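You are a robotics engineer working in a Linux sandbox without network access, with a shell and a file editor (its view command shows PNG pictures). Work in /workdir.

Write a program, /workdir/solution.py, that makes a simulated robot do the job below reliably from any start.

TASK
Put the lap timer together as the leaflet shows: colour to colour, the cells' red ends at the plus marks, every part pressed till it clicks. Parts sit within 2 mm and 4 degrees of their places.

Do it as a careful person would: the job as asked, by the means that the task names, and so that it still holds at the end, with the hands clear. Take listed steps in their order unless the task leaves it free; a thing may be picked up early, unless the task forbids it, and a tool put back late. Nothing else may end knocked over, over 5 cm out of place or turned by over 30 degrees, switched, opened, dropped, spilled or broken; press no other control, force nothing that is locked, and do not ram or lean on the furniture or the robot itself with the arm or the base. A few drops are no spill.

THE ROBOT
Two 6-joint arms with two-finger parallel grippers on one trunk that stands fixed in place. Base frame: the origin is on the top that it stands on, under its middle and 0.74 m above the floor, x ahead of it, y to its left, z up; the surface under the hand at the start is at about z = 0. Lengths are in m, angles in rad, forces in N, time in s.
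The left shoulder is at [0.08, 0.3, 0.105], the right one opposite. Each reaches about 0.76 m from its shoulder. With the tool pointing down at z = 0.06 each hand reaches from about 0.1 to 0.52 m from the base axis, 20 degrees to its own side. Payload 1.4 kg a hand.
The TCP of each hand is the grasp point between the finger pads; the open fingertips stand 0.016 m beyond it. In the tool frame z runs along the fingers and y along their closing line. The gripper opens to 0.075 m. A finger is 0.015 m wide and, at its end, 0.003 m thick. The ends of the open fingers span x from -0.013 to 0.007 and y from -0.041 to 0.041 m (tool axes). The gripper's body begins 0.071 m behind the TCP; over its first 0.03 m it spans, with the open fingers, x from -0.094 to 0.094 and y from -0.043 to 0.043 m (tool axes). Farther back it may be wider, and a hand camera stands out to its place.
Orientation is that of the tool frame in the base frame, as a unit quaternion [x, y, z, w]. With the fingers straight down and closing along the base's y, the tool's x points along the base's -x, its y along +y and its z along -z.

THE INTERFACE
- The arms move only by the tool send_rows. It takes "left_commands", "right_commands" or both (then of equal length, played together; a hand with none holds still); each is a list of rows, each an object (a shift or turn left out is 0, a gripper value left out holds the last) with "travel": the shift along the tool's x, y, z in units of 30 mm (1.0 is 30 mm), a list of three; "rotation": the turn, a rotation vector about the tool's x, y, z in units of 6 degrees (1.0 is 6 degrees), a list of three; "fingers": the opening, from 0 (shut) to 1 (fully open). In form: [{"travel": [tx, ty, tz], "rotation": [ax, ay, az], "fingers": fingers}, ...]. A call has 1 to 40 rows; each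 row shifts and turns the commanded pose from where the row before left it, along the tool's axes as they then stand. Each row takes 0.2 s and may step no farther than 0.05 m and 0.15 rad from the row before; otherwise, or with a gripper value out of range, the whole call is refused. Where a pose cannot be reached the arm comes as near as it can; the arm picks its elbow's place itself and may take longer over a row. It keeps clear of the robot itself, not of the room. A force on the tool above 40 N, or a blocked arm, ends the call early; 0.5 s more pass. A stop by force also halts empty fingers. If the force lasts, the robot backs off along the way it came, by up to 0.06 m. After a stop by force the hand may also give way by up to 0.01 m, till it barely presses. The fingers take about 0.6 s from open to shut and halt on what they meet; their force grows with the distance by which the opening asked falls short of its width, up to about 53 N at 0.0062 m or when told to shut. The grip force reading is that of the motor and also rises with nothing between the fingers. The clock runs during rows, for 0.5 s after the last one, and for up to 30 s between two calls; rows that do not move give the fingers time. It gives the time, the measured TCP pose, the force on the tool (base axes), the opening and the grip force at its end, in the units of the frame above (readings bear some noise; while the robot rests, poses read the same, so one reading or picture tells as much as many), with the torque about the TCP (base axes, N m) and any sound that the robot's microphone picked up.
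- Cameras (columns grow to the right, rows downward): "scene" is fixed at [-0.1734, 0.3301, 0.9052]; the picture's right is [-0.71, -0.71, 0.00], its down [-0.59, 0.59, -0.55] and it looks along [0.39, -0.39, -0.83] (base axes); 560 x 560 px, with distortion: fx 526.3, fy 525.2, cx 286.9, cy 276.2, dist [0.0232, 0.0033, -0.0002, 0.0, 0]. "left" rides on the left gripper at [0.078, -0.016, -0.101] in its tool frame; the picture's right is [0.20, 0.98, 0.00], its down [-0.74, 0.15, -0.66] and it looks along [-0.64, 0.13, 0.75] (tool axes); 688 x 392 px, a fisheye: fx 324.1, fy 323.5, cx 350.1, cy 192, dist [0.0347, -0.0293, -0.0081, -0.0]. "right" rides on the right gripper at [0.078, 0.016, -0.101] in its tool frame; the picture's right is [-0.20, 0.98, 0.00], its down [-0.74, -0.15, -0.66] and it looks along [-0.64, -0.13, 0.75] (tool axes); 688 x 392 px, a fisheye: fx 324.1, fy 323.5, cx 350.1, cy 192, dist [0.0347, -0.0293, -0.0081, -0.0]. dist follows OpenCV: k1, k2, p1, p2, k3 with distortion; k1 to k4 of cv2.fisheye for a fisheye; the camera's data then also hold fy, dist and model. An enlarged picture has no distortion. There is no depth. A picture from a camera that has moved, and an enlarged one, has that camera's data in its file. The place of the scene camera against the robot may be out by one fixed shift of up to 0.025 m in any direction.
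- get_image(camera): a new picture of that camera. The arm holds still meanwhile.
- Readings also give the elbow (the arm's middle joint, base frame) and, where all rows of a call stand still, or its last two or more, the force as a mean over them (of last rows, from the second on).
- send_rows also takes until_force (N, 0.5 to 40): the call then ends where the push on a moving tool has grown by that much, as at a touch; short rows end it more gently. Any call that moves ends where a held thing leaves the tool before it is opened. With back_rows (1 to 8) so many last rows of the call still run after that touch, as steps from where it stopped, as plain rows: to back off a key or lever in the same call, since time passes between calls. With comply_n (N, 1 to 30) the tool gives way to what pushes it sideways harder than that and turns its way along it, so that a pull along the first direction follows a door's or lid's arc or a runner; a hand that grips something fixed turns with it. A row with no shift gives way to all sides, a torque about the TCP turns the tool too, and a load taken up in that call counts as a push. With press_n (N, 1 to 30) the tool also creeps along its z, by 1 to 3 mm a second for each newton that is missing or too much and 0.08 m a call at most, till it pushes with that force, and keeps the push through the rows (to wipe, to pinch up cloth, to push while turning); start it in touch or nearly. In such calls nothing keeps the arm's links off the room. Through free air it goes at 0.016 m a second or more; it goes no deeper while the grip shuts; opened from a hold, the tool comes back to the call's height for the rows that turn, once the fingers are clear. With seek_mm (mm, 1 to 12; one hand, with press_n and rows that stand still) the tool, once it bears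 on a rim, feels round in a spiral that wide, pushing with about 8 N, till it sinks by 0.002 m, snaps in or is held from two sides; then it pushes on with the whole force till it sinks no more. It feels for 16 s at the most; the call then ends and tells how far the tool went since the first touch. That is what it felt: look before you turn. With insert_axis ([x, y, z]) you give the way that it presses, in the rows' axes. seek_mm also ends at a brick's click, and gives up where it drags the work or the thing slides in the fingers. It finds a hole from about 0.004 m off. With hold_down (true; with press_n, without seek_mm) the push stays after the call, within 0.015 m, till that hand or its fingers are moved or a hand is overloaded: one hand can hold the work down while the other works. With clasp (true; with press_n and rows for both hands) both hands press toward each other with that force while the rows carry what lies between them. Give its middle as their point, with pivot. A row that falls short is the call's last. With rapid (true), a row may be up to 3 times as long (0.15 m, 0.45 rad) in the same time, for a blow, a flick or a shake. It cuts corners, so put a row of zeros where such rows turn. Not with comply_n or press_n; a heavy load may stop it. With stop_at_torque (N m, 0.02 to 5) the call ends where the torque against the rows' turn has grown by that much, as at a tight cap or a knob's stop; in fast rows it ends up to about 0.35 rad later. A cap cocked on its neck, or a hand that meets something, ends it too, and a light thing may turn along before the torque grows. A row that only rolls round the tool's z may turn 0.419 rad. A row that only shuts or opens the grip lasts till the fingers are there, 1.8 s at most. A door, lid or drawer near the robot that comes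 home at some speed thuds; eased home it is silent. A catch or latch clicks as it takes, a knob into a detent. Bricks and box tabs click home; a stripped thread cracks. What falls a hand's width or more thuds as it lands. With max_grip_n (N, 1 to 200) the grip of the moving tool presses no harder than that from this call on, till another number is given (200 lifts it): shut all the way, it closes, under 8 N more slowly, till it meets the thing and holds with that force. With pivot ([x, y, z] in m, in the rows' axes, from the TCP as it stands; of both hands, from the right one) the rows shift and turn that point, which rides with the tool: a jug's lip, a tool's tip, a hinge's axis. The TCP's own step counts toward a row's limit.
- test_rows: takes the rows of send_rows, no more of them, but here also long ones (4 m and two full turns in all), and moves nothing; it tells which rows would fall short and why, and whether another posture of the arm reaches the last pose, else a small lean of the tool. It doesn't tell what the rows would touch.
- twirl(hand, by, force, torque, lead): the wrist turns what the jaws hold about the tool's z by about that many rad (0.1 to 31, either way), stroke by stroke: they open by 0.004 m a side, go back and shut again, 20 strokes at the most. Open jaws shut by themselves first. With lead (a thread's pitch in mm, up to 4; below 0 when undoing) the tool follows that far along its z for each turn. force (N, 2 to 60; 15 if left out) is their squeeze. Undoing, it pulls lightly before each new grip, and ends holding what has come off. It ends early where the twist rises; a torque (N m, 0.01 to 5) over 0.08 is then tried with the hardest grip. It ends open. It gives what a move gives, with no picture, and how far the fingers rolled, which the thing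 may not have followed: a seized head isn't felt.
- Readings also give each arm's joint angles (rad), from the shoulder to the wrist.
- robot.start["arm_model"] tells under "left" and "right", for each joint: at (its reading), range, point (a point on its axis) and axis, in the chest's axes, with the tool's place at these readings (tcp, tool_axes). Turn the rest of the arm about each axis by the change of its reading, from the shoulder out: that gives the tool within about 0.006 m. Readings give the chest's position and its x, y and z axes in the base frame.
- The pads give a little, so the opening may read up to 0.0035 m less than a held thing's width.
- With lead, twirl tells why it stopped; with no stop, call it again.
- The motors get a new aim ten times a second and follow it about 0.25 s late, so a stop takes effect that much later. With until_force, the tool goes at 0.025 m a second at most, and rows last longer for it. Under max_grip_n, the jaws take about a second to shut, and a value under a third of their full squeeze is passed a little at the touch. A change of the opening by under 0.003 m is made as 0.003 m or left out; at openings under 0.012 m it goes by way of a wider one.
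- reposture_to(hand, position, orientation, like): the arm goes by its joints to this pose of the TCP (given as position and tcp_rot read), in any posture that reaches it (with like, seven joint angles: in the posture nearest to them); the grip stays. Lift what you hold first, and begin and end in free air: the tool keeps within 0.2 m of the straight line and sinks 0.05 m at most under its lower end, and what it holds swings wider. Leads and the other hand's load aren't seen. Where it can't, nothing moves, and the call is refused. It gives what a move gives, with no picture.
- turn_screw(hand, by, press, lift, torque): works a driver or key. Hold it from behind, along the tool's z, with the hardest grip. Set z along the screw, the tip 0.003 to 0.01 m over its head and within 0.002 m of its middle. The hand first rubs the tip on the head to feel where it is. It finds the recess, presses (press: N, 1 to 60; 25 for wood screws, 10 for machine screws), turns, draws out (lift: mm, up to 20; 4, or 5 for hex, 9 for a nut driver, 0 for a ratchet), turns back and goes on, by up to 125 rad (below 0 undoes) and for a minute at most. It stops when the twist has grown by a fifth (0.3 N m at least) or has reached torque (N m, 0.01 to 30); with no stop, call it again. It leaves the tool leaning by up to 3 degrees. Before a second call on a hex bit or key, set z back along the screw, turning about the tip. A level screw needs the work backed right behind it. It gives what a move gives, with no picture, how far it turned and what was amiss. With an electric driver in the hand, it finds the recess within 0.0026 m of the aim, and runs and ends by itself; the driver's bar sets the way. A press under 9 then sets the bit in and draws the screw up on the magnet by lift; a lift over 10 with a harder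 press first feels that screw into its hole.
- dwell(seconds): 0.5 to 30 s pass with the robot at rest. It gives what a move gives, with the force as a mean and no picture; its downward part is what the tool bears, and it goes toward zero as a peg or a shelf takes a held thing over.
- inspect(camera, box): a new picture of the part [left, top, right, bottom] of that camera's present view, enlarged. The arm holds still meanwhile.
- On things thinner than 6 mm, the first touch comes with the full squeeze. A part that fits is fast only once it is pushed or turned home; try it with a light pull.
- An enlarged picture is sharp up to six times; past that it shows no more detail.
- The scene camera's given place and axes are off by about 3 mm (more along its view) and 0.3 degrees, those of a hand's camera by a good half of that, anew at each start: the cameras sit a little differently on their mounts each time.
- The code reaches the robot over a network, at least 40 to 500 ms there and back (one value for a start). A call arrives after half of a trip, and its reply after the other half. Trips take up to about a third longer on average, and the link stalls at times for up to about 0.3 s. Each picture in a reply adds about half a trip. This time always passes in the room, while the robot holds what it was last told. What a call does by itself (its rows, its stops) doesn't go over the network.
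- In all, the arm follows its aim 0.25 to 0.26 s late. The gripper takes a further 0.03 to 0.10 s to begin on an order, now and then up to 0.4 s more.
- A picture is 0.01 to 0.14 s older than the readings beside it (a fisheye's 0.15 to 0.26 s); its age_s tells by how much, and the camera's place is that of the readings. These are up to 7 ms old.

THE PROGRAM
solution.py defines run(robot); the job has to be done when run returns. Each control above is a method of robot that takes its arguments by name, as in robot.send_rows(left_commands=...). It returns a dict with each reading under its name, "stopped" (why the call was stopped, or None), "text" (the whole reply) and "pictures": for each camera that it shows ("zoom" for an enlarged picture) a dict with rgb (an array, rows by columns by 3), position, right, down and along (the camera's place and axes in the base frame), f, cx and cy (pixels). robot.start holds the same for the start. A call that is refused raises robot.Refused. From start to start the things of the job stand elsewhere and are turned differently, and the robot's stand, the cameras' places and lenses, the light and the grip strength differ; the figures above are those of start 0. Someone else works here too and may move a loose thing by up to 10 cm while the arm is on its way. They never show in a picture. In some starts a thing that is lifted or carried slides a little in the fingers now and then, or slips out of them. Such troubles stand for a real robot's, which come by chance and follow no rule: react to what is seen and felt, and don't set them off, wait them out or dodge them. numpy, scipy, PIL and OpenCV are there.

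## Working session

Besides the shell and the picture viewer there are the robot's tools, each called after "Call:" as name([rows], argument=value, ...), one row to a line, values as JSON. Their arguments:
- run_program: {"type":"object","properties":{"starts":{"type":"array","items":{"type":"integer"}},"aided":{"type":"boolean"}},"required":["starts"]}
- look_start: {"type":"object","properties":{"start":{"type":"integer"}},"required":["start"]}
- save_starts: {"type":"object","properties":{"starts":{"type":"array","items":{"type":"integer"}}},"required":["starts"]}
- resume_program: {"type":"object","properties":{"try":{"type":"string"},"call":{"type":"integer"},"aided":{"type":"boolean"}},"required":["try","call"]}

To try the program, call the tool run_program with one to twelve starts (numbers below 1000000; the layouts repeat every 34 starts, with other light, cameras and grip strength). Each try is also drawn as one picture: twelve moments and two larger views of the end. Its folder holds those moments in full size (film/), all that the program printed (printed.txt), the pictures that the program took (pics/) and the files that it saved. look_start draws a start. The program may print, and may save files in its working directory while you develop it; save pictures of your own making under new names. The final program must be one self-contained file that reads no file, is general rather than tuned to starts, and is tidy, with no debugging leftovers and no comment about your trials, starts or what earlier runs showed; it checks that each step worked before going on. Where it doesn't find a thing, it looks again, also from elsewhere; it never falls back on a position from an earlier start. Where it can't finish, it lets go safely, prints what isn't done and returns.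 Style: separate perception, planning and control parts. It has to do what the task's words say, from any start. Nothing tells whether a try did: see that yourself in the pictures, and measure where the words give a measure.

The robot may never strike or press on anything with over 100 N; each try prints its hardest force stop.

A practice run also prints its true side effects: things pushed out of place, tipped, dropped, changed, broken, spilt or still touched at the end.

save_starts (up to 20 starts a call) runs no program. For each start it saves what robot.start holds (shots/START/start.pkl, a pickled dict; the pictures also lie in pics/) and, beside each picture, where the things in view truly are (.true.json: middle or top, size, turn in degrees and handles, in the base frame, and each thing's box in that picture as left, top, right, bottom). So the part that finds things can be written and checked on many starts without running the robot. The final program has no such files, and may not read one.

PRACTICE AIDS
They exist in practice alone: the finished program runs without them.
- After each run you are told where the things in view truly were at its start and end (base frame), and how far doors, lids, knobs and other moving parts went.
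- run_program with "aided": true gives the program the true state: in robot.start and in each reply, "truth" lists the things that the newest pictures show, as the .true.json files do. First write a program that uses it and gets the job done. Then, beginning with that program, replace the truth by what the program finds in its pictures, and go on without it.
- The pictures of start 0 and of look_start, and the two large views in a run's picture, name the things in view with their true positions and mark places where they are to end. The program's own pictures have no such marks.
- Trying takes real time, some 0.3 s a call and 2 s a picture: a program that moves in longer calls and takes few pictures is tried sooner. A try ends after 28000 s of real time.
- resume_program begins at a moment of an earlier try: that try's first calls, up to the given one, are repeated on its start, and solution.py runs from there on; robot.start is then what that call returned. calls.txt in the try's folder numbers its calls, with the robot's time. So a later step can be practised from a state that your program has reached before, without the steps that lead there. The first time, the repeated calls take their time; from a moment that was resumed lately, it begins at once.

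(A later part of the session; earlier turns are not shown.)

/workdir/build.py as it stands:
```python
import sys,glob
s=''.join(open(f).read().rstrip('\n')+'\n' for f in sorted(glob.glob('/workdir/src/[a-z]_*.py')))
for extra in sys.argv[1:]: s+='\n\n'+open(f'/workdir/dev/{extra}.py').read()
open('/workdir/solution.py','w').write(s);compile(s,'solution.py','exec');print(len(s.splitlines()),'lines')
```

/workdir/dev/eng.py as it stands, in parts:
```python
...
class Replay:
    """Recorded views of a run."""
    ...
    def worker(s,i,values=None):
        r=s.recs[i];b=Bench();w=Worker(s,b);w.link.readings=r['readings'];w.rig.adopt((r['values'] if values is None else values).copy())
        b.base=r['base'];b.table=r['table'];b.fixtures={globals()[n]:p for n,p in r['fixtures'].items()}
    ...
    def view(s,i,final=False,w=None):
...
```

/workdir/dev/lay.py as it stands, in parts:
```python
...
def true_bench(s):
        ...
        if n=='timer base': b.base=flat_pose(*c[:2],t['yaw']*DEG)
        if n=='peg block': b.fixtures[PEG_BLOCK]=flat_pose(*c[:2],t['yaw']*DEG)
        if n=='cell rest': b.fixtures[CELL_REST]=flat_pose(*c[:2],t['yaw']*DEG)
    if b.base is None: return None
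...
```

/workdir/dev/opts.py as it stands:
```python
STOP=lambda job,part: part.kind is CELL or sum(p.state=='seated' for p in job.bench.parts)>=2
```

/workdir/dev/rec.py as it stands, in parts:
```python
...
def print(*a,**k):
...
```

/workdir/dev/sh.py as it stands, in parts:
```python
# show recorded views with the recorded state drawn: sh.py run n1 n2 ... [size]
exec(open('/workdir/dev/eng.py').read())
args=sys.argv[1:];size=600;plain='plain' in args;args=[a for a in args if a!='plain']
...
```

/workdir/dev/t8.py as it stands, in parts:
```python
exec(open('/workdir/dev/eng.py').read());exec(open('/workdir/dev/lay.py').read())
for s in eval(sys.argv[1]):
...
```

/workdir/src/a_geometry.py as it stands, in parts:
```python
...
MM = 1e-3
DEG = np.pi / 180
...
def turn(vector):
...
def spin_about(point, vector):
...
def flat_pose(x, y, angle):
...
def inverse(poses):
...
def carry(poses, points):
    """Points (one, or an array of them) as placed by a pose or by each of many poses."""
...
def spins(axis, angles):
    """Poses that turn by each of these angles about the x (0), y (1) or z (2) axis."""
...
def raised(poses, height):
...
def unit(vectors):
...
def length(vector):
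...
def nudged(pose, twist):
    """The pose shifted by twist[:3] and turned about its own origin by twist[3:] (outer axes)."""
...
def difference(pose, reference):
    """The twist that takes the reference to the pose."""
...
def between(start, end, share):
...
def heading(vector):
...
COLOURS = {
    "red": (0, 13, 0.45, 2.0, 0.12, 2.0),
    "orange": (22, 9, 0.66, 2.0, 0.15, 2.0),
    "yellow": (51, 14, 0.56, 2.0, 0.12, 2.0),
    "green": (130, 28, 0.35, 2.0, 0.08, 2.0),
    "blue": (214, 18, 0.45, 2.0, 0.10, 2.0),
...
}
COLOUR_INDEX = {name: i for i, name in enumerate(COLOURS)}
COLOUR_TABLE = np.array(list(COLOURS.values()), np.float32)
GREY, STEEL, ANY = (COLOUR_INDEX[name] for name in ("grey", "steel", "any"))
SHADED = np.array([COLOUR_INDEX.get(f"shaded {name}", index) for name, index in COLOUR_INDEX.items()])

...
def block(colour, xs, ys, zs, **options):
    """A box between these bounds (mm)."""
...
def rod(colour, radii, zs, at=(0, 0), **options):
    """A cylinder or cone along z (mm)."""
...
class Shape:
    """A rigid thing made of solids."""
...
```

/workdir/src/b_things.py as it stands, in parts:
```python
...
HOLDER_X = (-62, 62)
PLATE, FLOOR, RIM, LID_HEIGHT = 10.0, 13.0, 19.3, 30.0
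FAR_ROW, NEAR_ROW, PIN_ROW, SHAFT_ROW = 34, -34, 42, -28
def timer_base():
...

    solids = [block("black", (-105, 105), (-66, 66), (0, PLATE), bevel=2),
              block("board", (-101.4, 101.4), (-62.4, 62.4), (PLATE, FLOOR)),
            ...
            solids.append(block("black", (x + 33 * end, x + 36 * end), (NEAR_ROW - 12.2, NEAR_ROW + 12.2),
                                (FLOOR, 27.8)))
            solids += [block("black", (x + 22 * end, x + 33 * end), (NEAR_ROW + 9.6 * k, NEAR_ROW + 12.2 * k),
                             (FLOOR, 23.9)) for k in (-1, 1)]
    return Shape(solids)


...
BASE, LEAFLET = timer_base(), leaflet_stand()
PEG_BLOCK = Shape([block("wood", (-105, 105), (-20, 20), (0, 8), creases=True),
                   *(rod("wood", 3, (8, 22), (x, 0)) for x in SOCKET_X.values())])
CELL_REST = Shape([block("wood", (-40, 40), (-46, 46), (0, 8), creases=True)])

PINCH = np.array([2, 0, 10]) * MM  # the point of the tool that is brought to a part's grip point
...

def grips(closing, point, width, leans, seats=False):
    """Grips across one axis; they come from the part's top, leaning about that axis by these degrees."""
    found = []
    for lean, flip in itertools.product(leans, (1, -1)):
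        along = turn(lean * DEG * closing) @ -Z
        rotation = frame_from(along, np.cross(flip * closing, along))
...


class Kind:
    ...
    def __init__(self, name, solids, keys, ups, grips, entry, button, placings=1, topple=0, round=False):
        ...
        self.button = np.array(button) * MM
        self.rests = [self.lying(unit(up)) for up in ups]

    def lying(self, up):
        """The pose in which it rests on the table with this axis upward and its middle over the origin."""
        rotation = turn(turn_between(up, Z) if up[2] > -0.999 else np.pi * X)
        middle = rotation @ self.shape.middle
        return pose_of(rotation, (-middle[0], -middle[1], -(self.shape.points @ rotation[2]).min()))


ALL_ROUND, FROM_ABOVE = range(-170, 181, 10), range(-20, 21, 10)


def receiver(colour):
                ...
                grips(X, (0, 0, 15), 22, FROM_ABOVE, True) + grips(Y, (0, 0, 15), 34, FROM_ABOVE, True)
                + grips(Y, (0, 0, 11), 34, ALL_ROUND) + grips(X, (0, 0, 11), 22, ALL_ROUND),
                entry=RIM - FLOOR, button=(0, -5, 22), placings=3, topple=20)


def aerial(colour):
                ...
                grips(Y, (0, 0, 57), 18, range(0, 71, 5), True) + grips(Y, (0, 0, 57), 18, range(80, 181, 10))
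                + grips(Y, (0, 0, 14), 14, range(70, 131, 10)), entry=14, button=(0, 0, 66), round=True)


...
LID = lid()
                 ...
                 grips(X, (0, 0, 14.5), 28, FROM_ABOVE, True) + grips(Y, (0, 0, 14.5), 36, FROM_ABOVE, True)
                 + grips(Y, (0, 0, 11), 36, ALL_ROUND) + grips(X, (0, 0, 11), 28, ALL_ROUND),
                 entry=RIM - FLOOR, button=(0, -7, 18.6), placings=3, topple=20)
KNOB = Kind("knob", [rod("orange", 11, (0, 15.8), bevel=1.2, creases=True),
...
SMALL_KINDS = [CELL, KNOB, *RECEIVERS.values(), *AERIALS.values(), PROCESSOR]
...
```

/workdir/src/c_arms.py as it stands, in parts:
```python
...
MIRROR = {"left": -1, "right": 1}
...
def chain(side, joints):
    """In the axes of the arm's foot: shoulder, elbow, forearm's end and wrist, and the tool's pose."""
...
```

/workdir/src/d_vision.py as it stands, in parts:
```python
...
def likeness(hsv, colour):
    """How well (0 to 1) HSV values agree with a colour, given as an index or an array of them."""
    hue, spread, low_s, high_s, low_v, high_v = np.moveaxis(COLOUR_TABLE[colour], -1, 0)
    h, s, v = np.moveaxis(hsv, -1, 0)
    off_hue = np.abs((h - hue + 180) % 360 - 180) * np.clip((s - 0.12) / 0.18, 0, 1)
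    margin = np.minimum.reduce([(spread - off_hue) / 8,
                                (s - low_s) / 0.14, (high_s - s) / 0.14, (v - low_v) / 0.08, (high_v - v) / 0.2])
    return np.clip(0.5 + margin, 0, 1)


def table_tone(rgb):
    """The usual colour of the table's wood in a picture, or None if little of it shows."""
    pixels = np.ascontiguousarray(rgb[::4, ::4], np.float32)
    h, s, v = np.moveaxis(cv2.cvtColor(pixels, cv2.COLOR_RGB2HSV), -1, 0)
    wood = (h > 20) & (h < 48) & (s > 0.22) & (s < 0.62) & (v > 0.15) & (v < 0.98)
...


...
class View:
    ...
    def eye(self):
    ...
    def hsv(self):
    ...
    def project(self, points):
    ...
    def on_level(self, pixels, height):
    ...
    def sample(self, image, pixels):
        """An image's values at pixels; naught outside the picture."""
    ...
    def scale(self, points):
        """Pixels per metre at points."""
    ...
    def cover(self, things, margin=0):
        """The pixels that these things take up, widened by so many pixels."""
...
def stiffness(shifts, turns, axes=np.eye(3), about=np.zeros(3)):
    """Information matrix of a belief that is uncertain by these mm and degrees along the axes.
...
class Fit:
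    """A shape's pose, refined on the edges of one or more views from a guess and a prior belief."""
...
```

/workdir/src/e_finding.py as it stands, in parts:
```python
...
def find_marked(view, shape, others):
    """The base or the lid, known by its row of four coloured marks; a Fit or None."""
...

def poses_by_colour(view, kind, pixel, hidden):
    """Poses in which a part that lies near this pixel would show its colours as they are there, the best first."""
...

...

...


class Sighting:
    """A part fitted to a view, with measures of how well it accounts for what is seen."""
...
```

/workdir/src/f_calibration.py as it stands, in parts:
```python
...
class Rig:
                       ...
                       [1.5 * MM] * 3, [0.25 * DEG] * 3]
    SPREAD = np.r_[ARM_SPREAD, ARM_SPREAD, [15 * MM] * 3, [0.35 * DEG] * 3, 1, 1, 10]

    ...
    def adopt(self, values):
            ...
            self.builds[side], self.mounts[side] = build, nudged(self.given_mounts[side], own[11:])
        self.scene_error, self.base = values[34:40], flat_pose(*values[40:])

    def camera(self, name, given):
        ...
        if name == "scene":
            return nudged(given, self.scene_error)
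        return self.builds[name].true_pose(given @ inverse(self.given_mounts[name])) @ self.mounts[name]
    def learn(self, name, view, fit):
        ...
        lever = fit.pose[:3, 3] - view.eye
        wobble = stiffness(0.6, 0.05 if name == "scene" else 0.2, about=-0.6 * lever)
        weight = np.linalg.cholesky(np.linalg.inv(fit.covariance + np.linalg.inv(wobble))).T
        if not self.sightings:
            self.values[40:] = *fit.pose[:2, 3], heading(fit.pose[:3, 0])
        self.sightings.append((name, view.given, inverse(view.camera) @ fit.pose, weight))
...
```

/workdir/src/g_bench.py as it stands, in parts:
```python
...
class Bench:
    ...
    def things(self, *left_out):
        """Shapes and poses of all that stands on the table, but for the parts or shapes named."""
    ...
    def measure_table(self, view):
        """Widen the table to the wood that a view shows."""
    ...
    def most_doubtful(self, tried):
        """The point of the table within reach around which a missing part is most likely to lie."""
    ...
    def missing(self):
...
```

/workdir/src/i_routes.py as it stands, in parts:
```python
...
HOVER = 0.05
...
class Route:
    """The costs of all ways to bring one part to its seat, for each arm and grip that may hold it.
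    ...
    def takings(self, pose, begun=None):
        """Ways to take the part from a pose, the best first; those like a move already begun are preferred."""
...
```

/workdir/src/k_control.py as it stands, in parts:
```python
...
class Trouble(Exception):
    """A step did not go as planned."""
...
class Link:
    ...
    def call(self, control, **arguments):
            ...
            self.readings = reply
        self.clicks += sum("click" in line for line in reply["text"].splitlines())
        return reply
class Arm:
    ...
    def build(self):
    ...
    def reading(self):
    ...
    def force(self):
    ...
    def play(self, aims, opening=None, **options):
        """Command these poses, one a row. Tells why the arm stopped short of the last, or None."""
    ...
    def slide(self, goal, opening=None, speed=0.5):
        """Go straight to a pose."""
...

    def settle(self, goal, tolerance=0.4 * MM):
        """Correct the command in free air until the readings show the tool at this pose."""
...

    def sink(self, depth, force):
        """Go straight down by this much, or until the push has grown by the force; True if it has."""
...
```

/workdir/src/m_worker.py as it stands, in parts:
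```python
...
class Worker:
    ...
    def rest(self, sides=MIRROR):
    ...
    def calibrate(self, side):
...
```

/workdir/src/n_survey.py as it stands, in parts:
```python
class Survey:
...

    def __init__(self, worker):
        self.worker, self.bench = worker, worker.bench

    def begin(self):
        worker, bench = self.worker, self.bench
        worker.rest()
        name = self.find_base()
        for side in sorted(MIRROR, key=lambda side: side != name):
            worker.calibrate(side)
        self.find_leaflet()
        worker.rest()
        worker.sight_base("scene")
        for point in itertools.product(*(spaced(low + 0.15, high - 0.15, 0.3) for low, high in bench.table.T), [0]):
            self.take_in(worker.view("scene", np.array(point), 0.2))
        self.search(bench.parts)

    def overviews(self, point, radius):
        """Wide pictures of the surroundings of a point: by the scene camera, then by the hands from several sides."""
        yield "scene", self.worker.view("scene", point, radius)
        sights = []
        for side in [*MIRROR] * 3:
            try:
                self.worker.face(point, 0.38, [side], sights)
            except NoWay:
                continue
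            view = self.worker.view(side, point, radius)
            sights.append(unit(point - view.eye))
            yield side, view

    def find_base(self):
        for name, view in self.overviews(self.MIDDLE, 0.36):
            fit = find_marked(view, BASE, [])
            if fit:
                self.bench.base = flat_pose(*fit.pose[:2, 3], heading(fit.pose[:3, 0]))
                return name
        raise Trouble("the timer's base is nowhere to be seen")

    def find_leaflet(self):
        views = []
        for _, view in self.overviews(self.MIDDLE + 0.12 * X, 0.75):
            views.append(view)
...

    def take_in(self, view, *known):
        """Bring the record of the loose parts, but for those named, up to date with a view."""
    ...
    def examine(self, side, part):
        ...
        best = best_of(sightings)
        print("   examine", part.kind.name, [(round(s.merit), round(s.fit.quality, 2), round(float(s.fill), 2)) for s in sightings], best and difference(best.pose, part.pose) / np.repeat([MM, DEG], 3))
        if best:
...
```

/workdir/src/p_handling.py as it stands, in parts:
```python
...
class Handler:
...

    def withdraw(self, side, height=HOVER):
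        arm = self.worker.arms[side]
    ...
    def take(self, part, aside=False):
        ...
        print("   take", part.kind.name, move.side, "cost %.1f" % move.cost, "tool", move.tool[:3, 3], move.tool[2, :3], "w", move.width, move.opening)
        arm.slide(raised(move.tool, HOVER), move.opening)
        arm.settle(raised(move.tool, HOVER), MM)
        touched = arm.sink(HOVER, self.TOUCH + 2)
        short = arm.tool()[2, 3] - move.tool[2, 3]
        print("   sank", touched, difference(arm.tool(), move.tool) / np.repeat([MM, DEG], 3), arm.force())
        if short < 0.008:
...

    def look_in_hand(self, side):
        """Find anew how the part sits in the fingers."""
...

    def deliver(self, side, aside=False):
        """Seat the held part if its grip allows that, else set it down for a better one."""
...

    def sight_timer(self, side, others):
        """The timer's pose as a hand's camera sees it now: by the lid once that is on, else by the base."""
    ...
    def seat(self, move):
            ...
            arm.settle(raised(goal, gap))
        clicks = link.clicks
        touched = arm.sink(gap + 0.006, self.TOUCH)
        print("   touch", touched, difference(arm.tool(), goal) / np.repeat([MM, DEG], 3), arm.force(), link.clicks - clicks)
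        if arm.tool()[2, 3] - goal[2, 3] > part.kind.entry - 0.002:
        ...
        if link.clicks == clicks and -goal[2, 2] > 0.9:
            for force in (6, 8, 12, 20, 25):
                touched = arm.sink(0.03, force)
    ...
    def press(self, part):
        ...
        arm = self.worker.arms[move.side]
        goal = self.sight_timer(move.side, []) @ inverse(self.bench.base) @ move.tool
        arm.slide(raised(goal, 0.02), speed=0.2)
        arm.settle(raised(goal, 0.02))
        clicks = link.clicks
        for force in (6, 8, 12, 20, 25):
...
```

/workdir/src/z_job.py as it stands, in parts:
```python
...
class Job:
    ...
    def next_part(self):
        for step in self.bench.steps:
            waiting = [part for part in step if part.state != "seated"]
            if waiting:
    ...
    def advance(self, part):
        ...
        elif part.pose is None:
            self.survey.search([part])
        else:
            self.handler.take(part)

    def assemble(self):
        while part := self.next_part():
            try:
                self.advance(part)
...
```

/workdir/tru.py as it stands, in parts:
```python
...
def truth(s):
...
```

View /workdir/v/sh.png

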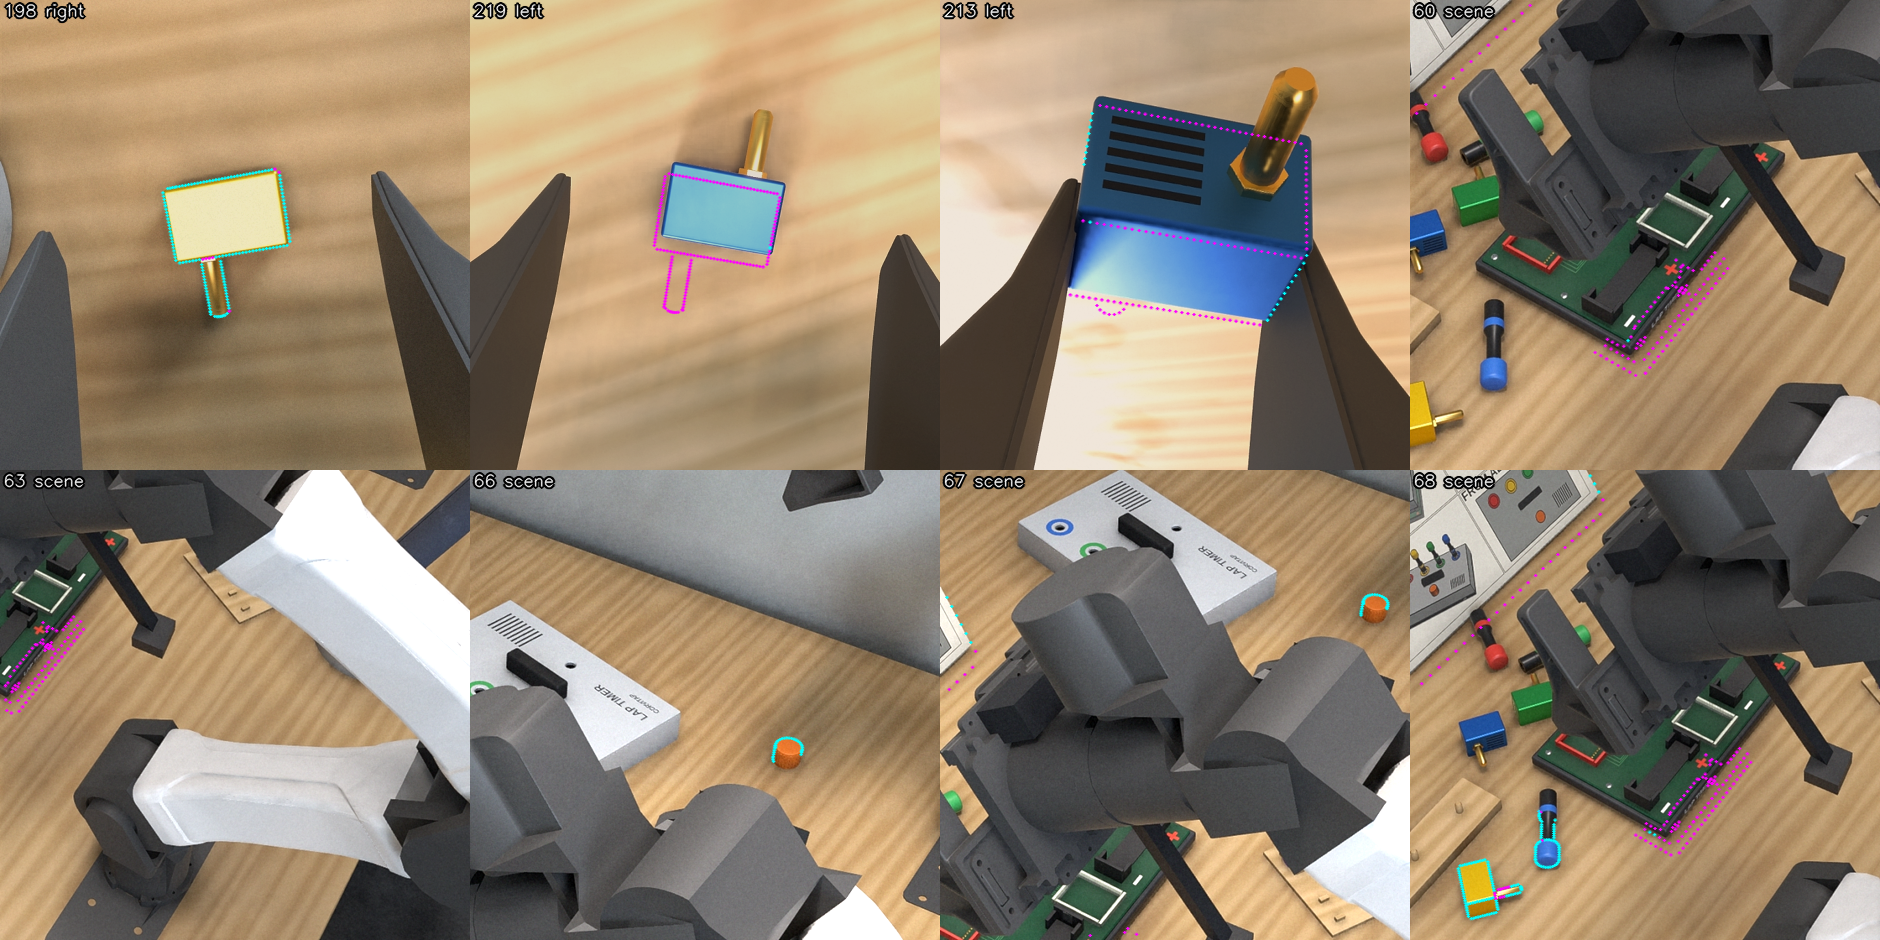

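```bash
cd /workdir && python - <<'EOF'
p='src/a_geometry.py';s=open(p).read()
s=s.replace('''COLOUR_INDEX = {''','''GLARING = {  # as above, for a face that mirrors a lamp
    "red": (2, 14, 0.2, 2.0, 0.7, 2.0),
    "yellow": (56, 9, 0.16, 2.0, 0.75, 2.0),
    "green": (125, 40, 0.16, 2.0, 0.6, 2.0),
    "blue": (208, 26, 0.2, 2.0, 0.6, 2.0),
    "purple": (275, 32, 0.16, 2.0, 0.65, 2.0),
}
COLOUR_INDEX = {''',1)
s=s.replace('''COLOUR_TABLE = np.array(list(COLOURS.values()), np.float32)
''','''COLOUR_TABLE = np.array(list(COLOURS.values()), np.float32)
GLARE_TABLE = np.array([GLARING.get(name.split()[-1], limits) for name, limits in COLOURS.items()], np.float32)
''')
open(p,'w').write(s)
p='src/d_vision.py';s=open(p).read()
old=s[s.index('    hue, spread, low_s'):s.index('def table_tone')]
s=s.replace(old,'''    h, s, v = np.moveaxis(hsv, -1, 0)
    margins = []
    for table in (COLOUR_TABLE, GLARE_TABLE):
        hue, spread, low_s, high_s, low_v, high_v = np.moveaxis(table[colour], -1, 0)
        off_hue = np.abs((h - hue + 180) % 360 - 180) * np.clip((s - 0.12) / (0.18 if table is COLOUR_TABLE else 0.02), 0, 1)
        margins.append(np.minimum.reduce([(spread - off_hue) / 8, (s - low_s) / 0.14, (high_s - s) / 0.14,
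                                          (v - low_v) / 0.08, (high_v - v) / 0.2]))
    return np.clip(0.5 + np.maximum(*margins), 0, 1)


''').replace('''        off_hue = np.abs((h - hue + 180) % 360 - 180) * np.clip((s - 0.12) / (0.18 if table is COLOUR_TABLE else 0.02), 0, 1)
''','''        off_hue = np.abs((h - hue + 180) % 360 - 180) * np.where(low_s > 0, 1, np.clip((s - 0.12) / 0.18, 0, 1))
''')
open(p,'w').write(s)
p='src/b_things.py';s=open(p).read()
s=s.replace("PLATE, FLOOR, RIM, LID_HEIGHT = 10.0, 13.0, 19.3, 30.0","PLATE, FLOOR, RIM, LID_HEIGHT = 13.0, 16.0, 22.3, 30.0").replace("(0, PLATE), bevel=2","(3, PLATE), bevel=2").replace("(FLOOR, 27.8)","(FLOOR, 30.8)").replace("(FLOOR, 23.9)","(FLOOR, 26.9)")
open(p,'w').write(s)
EOF
cat > dev/w1.py <<'EOF'
exec(open('/workdir/dev/eng.py').read());exec(open('/workdir/dev/lay.py').read())
CELLW=0.002
G=np.stack(np.meshgrid(np.arange(-0.12,0.62,CELLW),np.arange(-0.75,0.7,CELLW),0.005,indexing='ij'),-1)[:,:,0]
def edges(v,things):
    lum=np.log(v.rgb.mean(2)+.03);sc=float(v.scale(v.on_level(v.size/2,0)))*MM
    fine=cv2.GaussianBlur(lum,(0,0),max(.8,.45*sc));coarse=cv2.GaussianBlur(lum,(0,0),max(2,1.3*sc))
    ridge=np.abs(fine-coarse)
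    h,s,val=np.moveaxis(v.hsv(),-1,0)
    wood=((h>18)&(h<48)&(s>.2)&(s<.72)&(val>.12))&~v.cover(things+v.blockers,3)
    k=int(3*sc)*2+1;ok=cv2.erode(wood.astype(np.uint8),np.ones((k,k)))>0
    ridge=cv2.dilate(ridge,np.ones((3,3)))
    px=v.project(G);ok=v.sample(ok,px)&(v.scale(G)>1/MM)
    return v.sample(ridge,px)*ok,ok
ims=[]
for run in sys.argv[1:]:
    R=Replay(run);acc=np.zeros(G.shape[:2]);n=acc*0
    for i,r in enumerate(R.recs):
        v=R.view(i,True)
        if r['name']=='scene' or (r['tag']=='sweep' and i>26): continue
        e,ok=edges(v,R.worker(len(R.recs)-1).bench.things());acc+=np.minimum(e,.08);n+=ok
    im=np.clip(acc/np.maximum(n,1)/.06*255,0,255).astype(np.uint8);im=cv2.cvtColor(im,cv2.COLOR_GRAY2BGR);im[n==0]=(80,0,0)
    ims.append(im[::-1,::-1])
cv2.imwrite('v/w1.png',np.vstack([np.hstack(ims[:2]),np.hstack(ims[2:])]))
EOF
python dev/w1.py 014_start5 014_start7 014_start11 014_start14
```

```text
(no output)
```

View /workdir/v/w1.png

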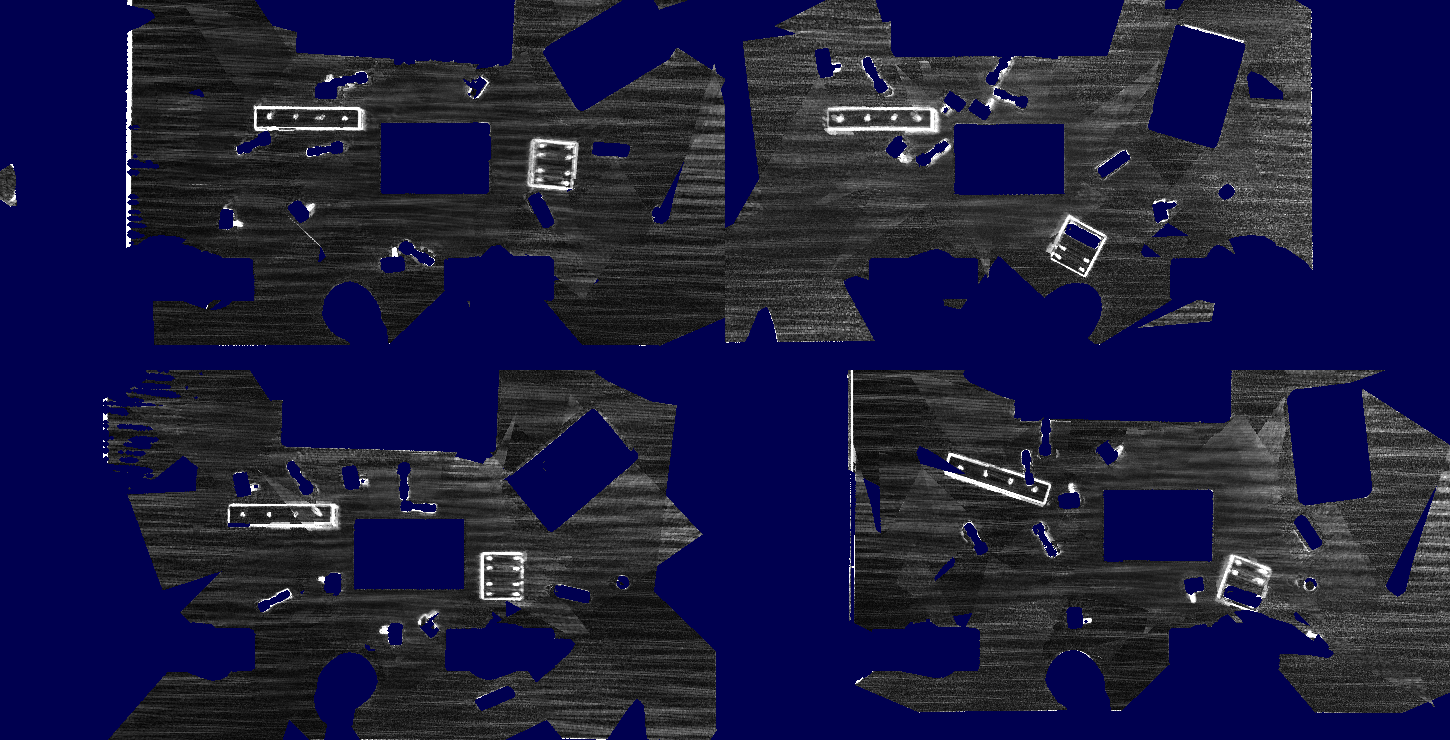

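```bash
cd /workdir && python - <<'EOF'
p='src/b_things.py';s=open(p).read()
s=s.replace('''CELL_REST = Shape([block("wood", (-40, 40), (-46, 46), (0, 8), creases=True)])''','''CELL_REST = Shape([block("wood", (-40, 40), (-46, 46), (0, 4), creases=True),
                   *(rod("wood", 3, (4, 8), spot) for spot in itertools.product((-28, 28), (-37, -15, 15, 37)))])''')
s=s.replace('''def grips(closing, point, width, leans, seats=False):
    """Grips across one axis; they come from the part's top, leaning about that axis by these degrees."""
    found = []
    for lean, flip in itertools.product(leans, (1, -1)):
        along = turn(lean * DEG * closing) @ -Z''','''def grips(closing, point, width, leans, seats=False, top=Z):
    """Grips across one axis; they come from the part's top, leaning about that axis by these degrees."""
    found = []
    for lean, flip in itertools.product(leans, (1, -1)):
        along = turn(lean * DEG * closing) @ -top''')
s=s.replace('''                + grips(Y, (0, 0, 11), 34, ALL_ROUND) + grips(X, (0, 0, 11), 22, ALL_ROUND),''','''                + grips(Y, (0, 0, 11), 34, ALL_ROUND) + grips(X, (0, 0, 11), 22, ALL_ROUND)
                + grips(Z, (0, -9, 11), 22, FROM_THE_SIDES, top=Y),''')
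s=s.replace('''                 + grips(Y, (0, 0, 11), 36, ALL_ROUND) + grips(X, (0, 0, 11), 28, ALL_ROUND),''','''                 + grips(Y, (0, 0, 11), 36, ALL_ROUND) + grips(X, (0, 0, 11), 28, ALL_ROUND)
                 + grips(Z, (0, -11, 9.3), 18.6, FROM_THE_SIDES, top=Y),''')
s=s.replace('''ALL_ROUND, FROM_ABOVE = range(-170, 181, 10), range(-20, 21, 10)''','''ALL_ROUND, FROM_ABOVE, FROM_THE_SIDES = range(-170, 181, 10), range(-20, 21, 10), (-110, -90, -70, 70, 90, 110)''')
s=s.replace('''+ grips(Y, (0, 0, 14), 14, range(70, 131, 10)), entry''','''+ grips(Y, (0, 0, 14), 14, range(70, 131, 10)) + grips(Y, (0, 0, 38), 9.6, range(70, 111, 20)),
                entry''')
s=s.replace('''        self.rests = [self.lying(unit(up)) for up in ups]
''','''        self.rests = [self.lying(unit(up)) for up in ups]

    @functools.cached_property
    def twins(self):
        """The turns that leave its first solid, its body, looking the same."""
        body = self.shape.solids[0].points
        middle = (body.min(0) + body.max(0)) / 2
        turns = [np.pi * X] if self.round else Rotation.create_group("O").as_rotvec()[1:]
        poses = [spin_about(middle, vector) for vector in turns]
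        return [pose for pose in poses if np.allclose(np.ptp(carry(pose, body), axis=0), np.ptp(body, axis=0))]
''')
open(p,'w').write(s)

p='src/f_calibration.py';s=open(p).read()
s=s.replace("[15 * MM] * 3, [0.35 * DEG] * 3, 1, 1, 10]","1, 1, 10]").replace("self.scene_error, self.base = values[34:40], flat_pose(*values[40:])","self.base = flat_pose(*values[34:])")
s=s.replace("            return nudged(given, self.scene_error)","            return given").replace('0.05 if name == "scene" else 0.2','0.2').replace("self.values[40:]","self.values[34:]")
open(p,'w').write(s)

p='src/e_finding.py';s=open(p).read()
s=s.replace('''def poses_by_colour(''','''class RidgeMap:
    """A plan of the table that shows where there are sharp edges in the wood, as a mean over many views."""

    CELL = 2 * MM
    SPOTS = np.stack(np.meshgrid(np.arange(-0.1, 0.7, CELL), np.arange(-0.8, 0.8, CELL), 0.005, indexing="ij"), -1)[:, :, 0]

    def __init__(self):
        self.sums, self.counts = np.zeros((2, *self.SPOTS.shape[:2]), np.float32)

    def add(self, view, things):
        scale = view.scale(view.on_level(view.size / 2, 0)) * MM
        light = np.log(view.rgb.mean(2) + 0.03)
        fine, coarse = (cv2.GaussianBlur(light, (0, 0), max(width, width * scale / 1.6)) for width in (0.75, 2))
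        h, s, v = np.moveaxis(view.hsv(), -1, 0)
        wood = (h > 18) & (h < 48) & (s > 0.2) & (s < 0.72) & (v > 0.12) & ~view.cover(things + view.blockers, 3)
        wood = cv2.erode(wood.astype(np.uint8), np.ones((2 * int(3 * scale) + 1,) * 2))
        pixels = view.project(self.SPOTS)
        seen = view.sample(wood, pixels) * (view.scale(self.SPOTS) > 1 / MM)
        self.sums += seen * view.sample(np.minimum(cv2.dilate(np.abs(fine - coarse), np.ones((3, 3))) / 0.06, 1), pixels)
        self.counts += seen

    def find(self, shape):
        """The pose of a wooden slab with pegs, or None."""
        plan = (self.sums - 0.25 * self.counts) / np.maximum(self.counts, 1)
        half, reach = shape.solids[0].points.max(0)[:2], int(shape.radius / self.CELL) + 8
        spots = (np.indices((2 * reach + 1,) * 2).transpose(1, 2, 0) - reach) * self.CELL
        pegs, padded = np.array([solid.profile[:2] for solid in shape.solids[1:]]), np.pad(plan, reach)
        best, pose = 0.3, None
        for angle in np.arange(0, 180, 2) * DEG:
            local = spots @ turn(angle * Z)[:2, :2]
            off_rim = np.abs((np.abs(local) - half).max(-1))
            edges = np.exp(-(np.minimum(off_rim, np.linalg.norm(local[:, :, None] - pegs, axis=-1).min(-1)) / 0.002) ** 2)
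            plain = np.abs(off_rim - 0.009) < 0.003
            template = (edges / edges.sum() - plain / plain.sum()).astype(np.float32)
            _, score, _, spot = cv2.minMaxLoc(cv2.matchTemplate(padded, template, cv2.TM_CCORR))
            if score > best:
                best, pose = score, flat_pose(*self.SPOTS[spot[::-1]][:2], angle)
        print("   slab", round(best, 2), pose is not None and (pose[:2, 3], heading(pose[:3, 0]) / DEG))
        return pose


def poses_by_colour(''')
open(p,'w').write(s)

p='src/n_survey.py';s=open(p).read()
a=s.index('    def __init__(self, worker)');b=s.index('    def take_in(self')
s=s[:a]+'''    def __init__(self, worker):
        self.worker, self.bench = worker, worker.bench

    def begin(self):
        worker, bench, ridges = self.worker, self.bench, RidgeMap()
        worker.rest()
        name = self.find_base()
        for side in sorted(MIRROR, key=lambda side: side != name):
            worker.calibrate(side)
        self.find_leaflet()
        for count, view in enumerate(self.sweep(), 1):
            bench.measure_table(view)
            ridges.add(view, bench.things(PEG_BLOCK, CELL_REST))
            if not bench.missing() and count >= 6 or count >= 24:
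                poses = {shape: ridges.find(shape) for shape in (PEG_BLOCK, CELL_REST)}
                bench.fixtures.update({shape: pose for shape, pose in poses.items() if pose is not None})
                if count >= 16 or all(pose is not None for pose in poses.values()):
                    break

    def overviews(self, point, radius):
        """Wide pictures of the surroundings of a point, by the hands' cameras from several sides."""
        sights = []
        for side in [*MIRROR] * 3:
            try:
                self.worker.face(point, 0.38, [side], sights)
            except NoWay:
                continue
            view = self.worker.view(side, point, radius)
            sights.append(unit(point - view.eye))
            yield side, view

    def find_base(self):
        first = [("scene", self.worker.view("scene", self.MIDDLE, 0.36))]
        for name, view in itertools.chain(first, self.overviews(self.MIDDLE, 0.36)):
            fit = find_marked(view, BASE, [])
            if fit:
                self.bench.base = flat_pose(*fit.pose[:2, 3], heading(fit.pose[:3, 0]))
                return name
        raise Trouble("the timer's base is nowhere to be seen")

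    def find_leaflet(self):
        views = []
        for _, view in self.overviews(self.MIDDLE + 0.12 * X, 0.75):
            views.append(view)
            pose = find_leaflet(views, self.bench.things()) if len(views) > 1 else None
            if pose is not None:
                self.bench.fixtures[LEAFLET] = pose
                break
        for view in views:
            self.bench.measure_table(view)

    def sweep(self):
        """Look the table over with the hands' cameras, the most doubtful places first; yields each view."""
        tried, sights = [], []
        while len(tried) < 40:
            point = self.bench.most_doubtful(tried)
            shun = [sight for sight, other in zip(sights, tried) if length(other - point) < 0.1]
            tried.append(point)
            sights.append(0 * Z)
            try:
                view = self.worker.view(self.worker.face(point, 0.3, shun=shun), point, 0.18)
            except NoWay:
                continue
            sights[-1] = unit(point - view.eye)
            self.take_in(view)
            yield view

    def search(self, part):
        if not any(part.pose is not None for _ in self.sweep()):
            raise Trouble(f"the {part.kind.name} is nowhere to be seen")

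'''+s[b:]
open(p,'w').write(s)

p='src/k_control.py';s=open(p).read()
a=s.index('    def settle(self');b=s.index('    def sink(self')
s=s[:a]+'''    def close_in(self, goal, heights):
        """Come down in free air to these heights over a pose, one by one, each time allowing for how the arm trails."""
        for height in heights:
            trail = difference(self.aim, self.reading())
            if length(trail[:3]) > 0.015 or length(trail[3:]) > 0.1:
                raise Trouble(f"the {self.side} arm does not follow")
            aim = nudged(self.build.reading(raised(goal, height)), trail)
            step = difference(aim, self.aim)
            rows = 2 + int(max(length(step[:3]) / 0.008, length(step[3:]) / 0.04))
            if self.play(np.array([between(self.aim, aim, share) for share in np.linspace(0, 1, rows + 1)[1:]])):
                raise Trouble(f"the {self.side} arm met something on its way down")

'''+s[b:]
s=s.replace('"click" in line for line','line.startswith("heard") and ("snap" in line or "click" in line) for line')
open(p,'w').write(s)

p='src/p_handling.py';s=open(p).read()
s=s.replace('''        arm.slide(raised(move.tool, HOVER), move.opening)
        arm.settle(raised(move.tool, HOVER), MM)
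        touched = arm.sink(HOVER, self.TOUCH + 2)
''','''        arm.slide(raised(move.tool, HOVER), move.opening)
        arm.close_in(move.tool, (0.04, 0.032, 0.026))
        touched = arm.sink(0.026, self.TOUCH + 2)
''')
a=s.index('    def look_in_hand');b=s.index('    def deliver')
s=s[:a]+'''    def look_in_hand(self, side, around=0.01):
        """Find anew how the part sits in the fingers, in a view that shows so much around it."""
        arm, load = self.worker.arms[side], self.worker.loads[side]
        kind, tool = load.part.kind, arm.tool()
        pose, pinch = tool @ load.in_hand, carry(tool, PINCH)
        view = self.worker.view(side, carry(pose, kind.shape.middle), kind.shape.radius + around)

        def sight(guess, reach):
            belief = stiffness((4, 2, 4), (1.5, 10, 1.5), tool[:3, :3], pinch - guess[:3, 3])
            return Sighting(view, kind, guess, [], belief, reach)

        sightings = [sight(spin_about(pinch, angle * DEG * tool[:3, 1]) @ pose, 0.004) for angle in (0, -12, 12)]
        best = max(sightings, key=lambda sighting: sighting.merit)
        sightings += [sight(best.pose @ twin, 0.002) for twin in kind.twins]
        best = max(sightings, key=lambda sighting: sighting.merit)
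        print("   in hand", [round(s.merit) for s in sightings], "q%.2f f%.2f" % (best.fit.quality, best.fill), (difference(inverse(tool) @ best.pose, load.in_hand) / np.repeat([MM, DEG], 3)).round(1))
        if best.fit.quality < 0.5 or best.fill < 0.55:
            raise Trouble(f"the {kind.name} can't be made out in the fingers")
        load.in_hand = inverse(tool) @ best.pose
        return view

'''+s[b:]
a=s.index('    def sight_timer');b=s.index('        clicks = link.clicks\n        touched = arm.sink(gap')
s=s[:a]+'''    def sight_timer(self, view, others):
        """The timer's pose in a view: by the lid once that is on, else by the base."""
        lid = next(part for part in self.bench.parts if part.kind is LID)
        shape, offset = (LID.shape, lid.seat) if lid.state == "seated" else (BASE, np.eye(4))
        guess, others = self.bench.base @ offset, self.bench.things(BASE, lid) + others
        fit = Fit([view], shape, guess, stiffness((8, 8, 4), (1, 1, 3)), 24, others=others, count=1200)
        print("   timer", round(fit.quality, 2), fit.count, (difference(fit.pose, guess) / np.repeat([MM, DEG], 3)).round(1), (np.sqrt(np.diag(fit.covariance)) / np.repeat([MM, DEG], 3)).round(2))
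        if fit.quality < 0.4 or fit.count < 60:
            raise Trouble("the timer can't be made out")
        return fit.pose @ inverse(offset)

    def seat(self, move):
        side, link = move.side, self.worker.link
        arm, load = self.worker.arms[side], self.worker.loads[side]
        part, entry = load.part, load.part.kind.entry
        print("   seat", part.kind.name, side, "cost %.1f" % move.cost, "tool", move.tool[:3, 3], move.tool[2, :3], "w", move.width, move.opening)
        for stage in range(3):
            view = self.look_in_hand(side, 0.045)
            held = arm.tool() @ load.in_hand
            seat = self.sight_timer(view, [(part.kind.shape, held)]) @ part.seat
            if part.kind.round:
                seat = seat @ spins(2, heading((seat[:3, :3].T @ held[:3, :3])[:, 0]))
            goal, error = seat @ inverse(load.in_hand), difference(held, raised(seat, entry + 0.012))
            print("   off by", (error / np.repeat([MM, DEG], 3)).round(1))
            if length(error[:2]) < 0.003 and error[2] < 0.01 and length(error[3:]) < 3 * DEG:
                break
            arm.close_in(goal, [entry + 0.012])
        arm.close_in(goal, entry + np.array([0.009, 0.006, 0.004, 0.002]))
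        print("   above", (difference(arm.tool(), raised(goal, entry)) / np.repeat([MM, DEG], 3)).round(1))
        gap = entry + 0.002
'''+s[b:]
s=s.replace('''        goal = self.sight_timer(move.side, []) @ inverse(self.bench.base) @ move.tool
        arm.slide(raised(goal, 0.02), speed=0.2)
        arm.settle(raised(goal, 0.02))
''','''        goal = self.sight_timer(self.worker.view(move.side, point, 0.08), []) @ inverse(self.bench.base) @ move.tool
        arm.close_in(goal, (0.022, 0.018, 0.015))
''')
s=s.replace("for force in (6, 8, 12, 20, 25):","for force in (6, 9, 12, 16, 20, 25):")
s=s.replace("difference(arm.tool(), goal) / np.repeat([MM, DEG], 3), arm.force(),","(difference(arm.tool(), goal) / np.repeat([MM, DEG], 3)).round(1),")
s=s.replace("difference(arm.tool(), move.tool) / np.repeat([MM, DEG], 3), arm.force())","(difference(arm.tool(), move.tool) / np.repeat([MM, DEG], 3)).round(1))")
s=s.replace('''    def withdraw(self''','''    def clear_round(self, part):
        """Move one of a part's neighbours out of the way, if may be one that alone keeps the fingers from it."""
        def hindrance(other):
            freed = Route(self.spaces(part, other), self.bench, part, self.bench.base @ part.seat).takings(part.pose)
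            return not freed, distance(other)

        def distance(other):
            return length(carry(other.pose, other.kind.shape.middle) - part.pose[:3, 3]) - other.kind.shape.radius

        near = [other for other in self.bench.parts if other is not part and other.state == "loose"
                and other.pose is not None and distance(other) < 0.08]
        for other in sorted(near, key=hindrance):
            try:
                self.take(other, aside=True)
            except Blocked:
                continue
            return self.deliver(next(side for side, load in self.worker.loads.items() if load), aside=True)
        raise Trouble(f"nothing round the {part.kind.name} can be moved")

    def withdraw(self''')
open(p,'w').write(s)
p='src/n_survey.py';s=open(p).read()
s=s.replace('''[(round(s.merit), round(s.fit.quality, 2), round(float(s.fill), 2)) for s in sightings], best and difference(best.pose, part.pose) / np.repeat([MM, DEG], 3))''','''[round(s.merit) for s in sightings], "q%.2f f%.2f" % (max(s.fit.quality for s in sightings), max(s.fill for s in sightings)), best and (difference(best.pose, part.pose) / np.repeat([MM, DEG], 3)).round(1))''')
open(p,'w').write(s)
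p='src/z_job.py';s=open(p).read()
s=s.replace("self.survey.search([part])","self.survey.search(part)").replace('''            self.handler.take(part)
''','''            try:
                self.handler.take(part)
            except Blocked:
                self.handler.clear_round(part)
''').replace('''        for step in self.bench.steps:
            waiting''','''        for load in filter(None, self.worker.loads.values()):
            return load.part
        for step in self.bench.steps:
            waiting''')
open(p,'w').write(s)
p='dev/eng.py';s=open(p).read()
s=s.replace("w.rig.adopt((r['values'] if values is None else values).copy())","vv=(r['values'] if values is None else values).copy();w.rig.adopt(np.r_[vv[:34],vv[-3:]])")
open(p,'w').write(s)
EOF
cat > dev/w2.py <<'EOF'
exec(open('/workdir/dev/eng.py').read());exec(open('/workdir/dev/lay.py').read())
print([(k.name,len(k.twins)) for k in SMALL_KINDS+[LID]])
for run in sys.argv[1:]:
    R=Replay(run);m=RidgeMap();t0=time.time()
    for i,r in enumerate(R.recs):
        v=R.view(i,True)
        if r['tag']!='sweep' or i>26: continue
        m.add(v,R.worker(len(R.recs)-1).bench.things())
    t1=time.time();m.find(PEG_BLOCK);m.find(CELL_REST);print(t1-t0,time.time()-t1,[(t['centre'],t['yaw']) for t in truth(R.layout) if t['name'] in('peg block','cell rest')])
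EOF
python dev/w2.py 014_start5 014_start7 014_start11 014_start14
```

```text
[('cell', 1), ('knob', 1), ('red receiver', 7), ('yellow receiver', 7), ('green receiver', 7), ('blue receiver', 7), ('red aerial', 1), ('yellow aerial', 1), ('green aerial', 1), ('blue aerial', 1), ('processor', 3), ('lid', 3)]
   slab 0.69 (array([0.382, 0.084]), 90.0)
   slab 0.5 (array([ 0.29, -0.41]), 84.0)
6.468845844268799 3.751755475997925 [([0.289, -0.409, 0.004], -94.0), ([0.38, 0.082, 0.011], -90.0)]
   slab 0.58 (array([0.382, 0.388]), 90.0)
   slab 0.5 (array([ 0.124, -0.008]), 62.0)
6.524543285369873 3.77933931350708 [([0.38, 0.385, 0.011], -90.0)]
   slab 0.62 (array([0.328, 0.136]), 90.0)
   slab 0.48 (array([ 0.206, -0.306]), 90.0)
6.34435772895813 3.687682867050171 [([0.33, 0.135, 0.011], -90.0), ([0.207, -0.31, 0.004], -90.0)]
   slab 0.62 (array([0.402, 0.154]), 72.0)
   slab 0.34 (array([ 0.188, -0.342]), 70.0)
6.330211877822876 3.6391232013702393 [([0.396, 0.149, 0.011], -108.0), ([0.183, -0.346, 0.004], -110.0)]
```

```bash
cd /workdir && sed -i 's/best, pose = 0.3, None/best, pose = 0.25, None/' src/e_finding.py && echo "" > dev/opts.py && python build.py x_common xj
```

```text
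2214 lines
```

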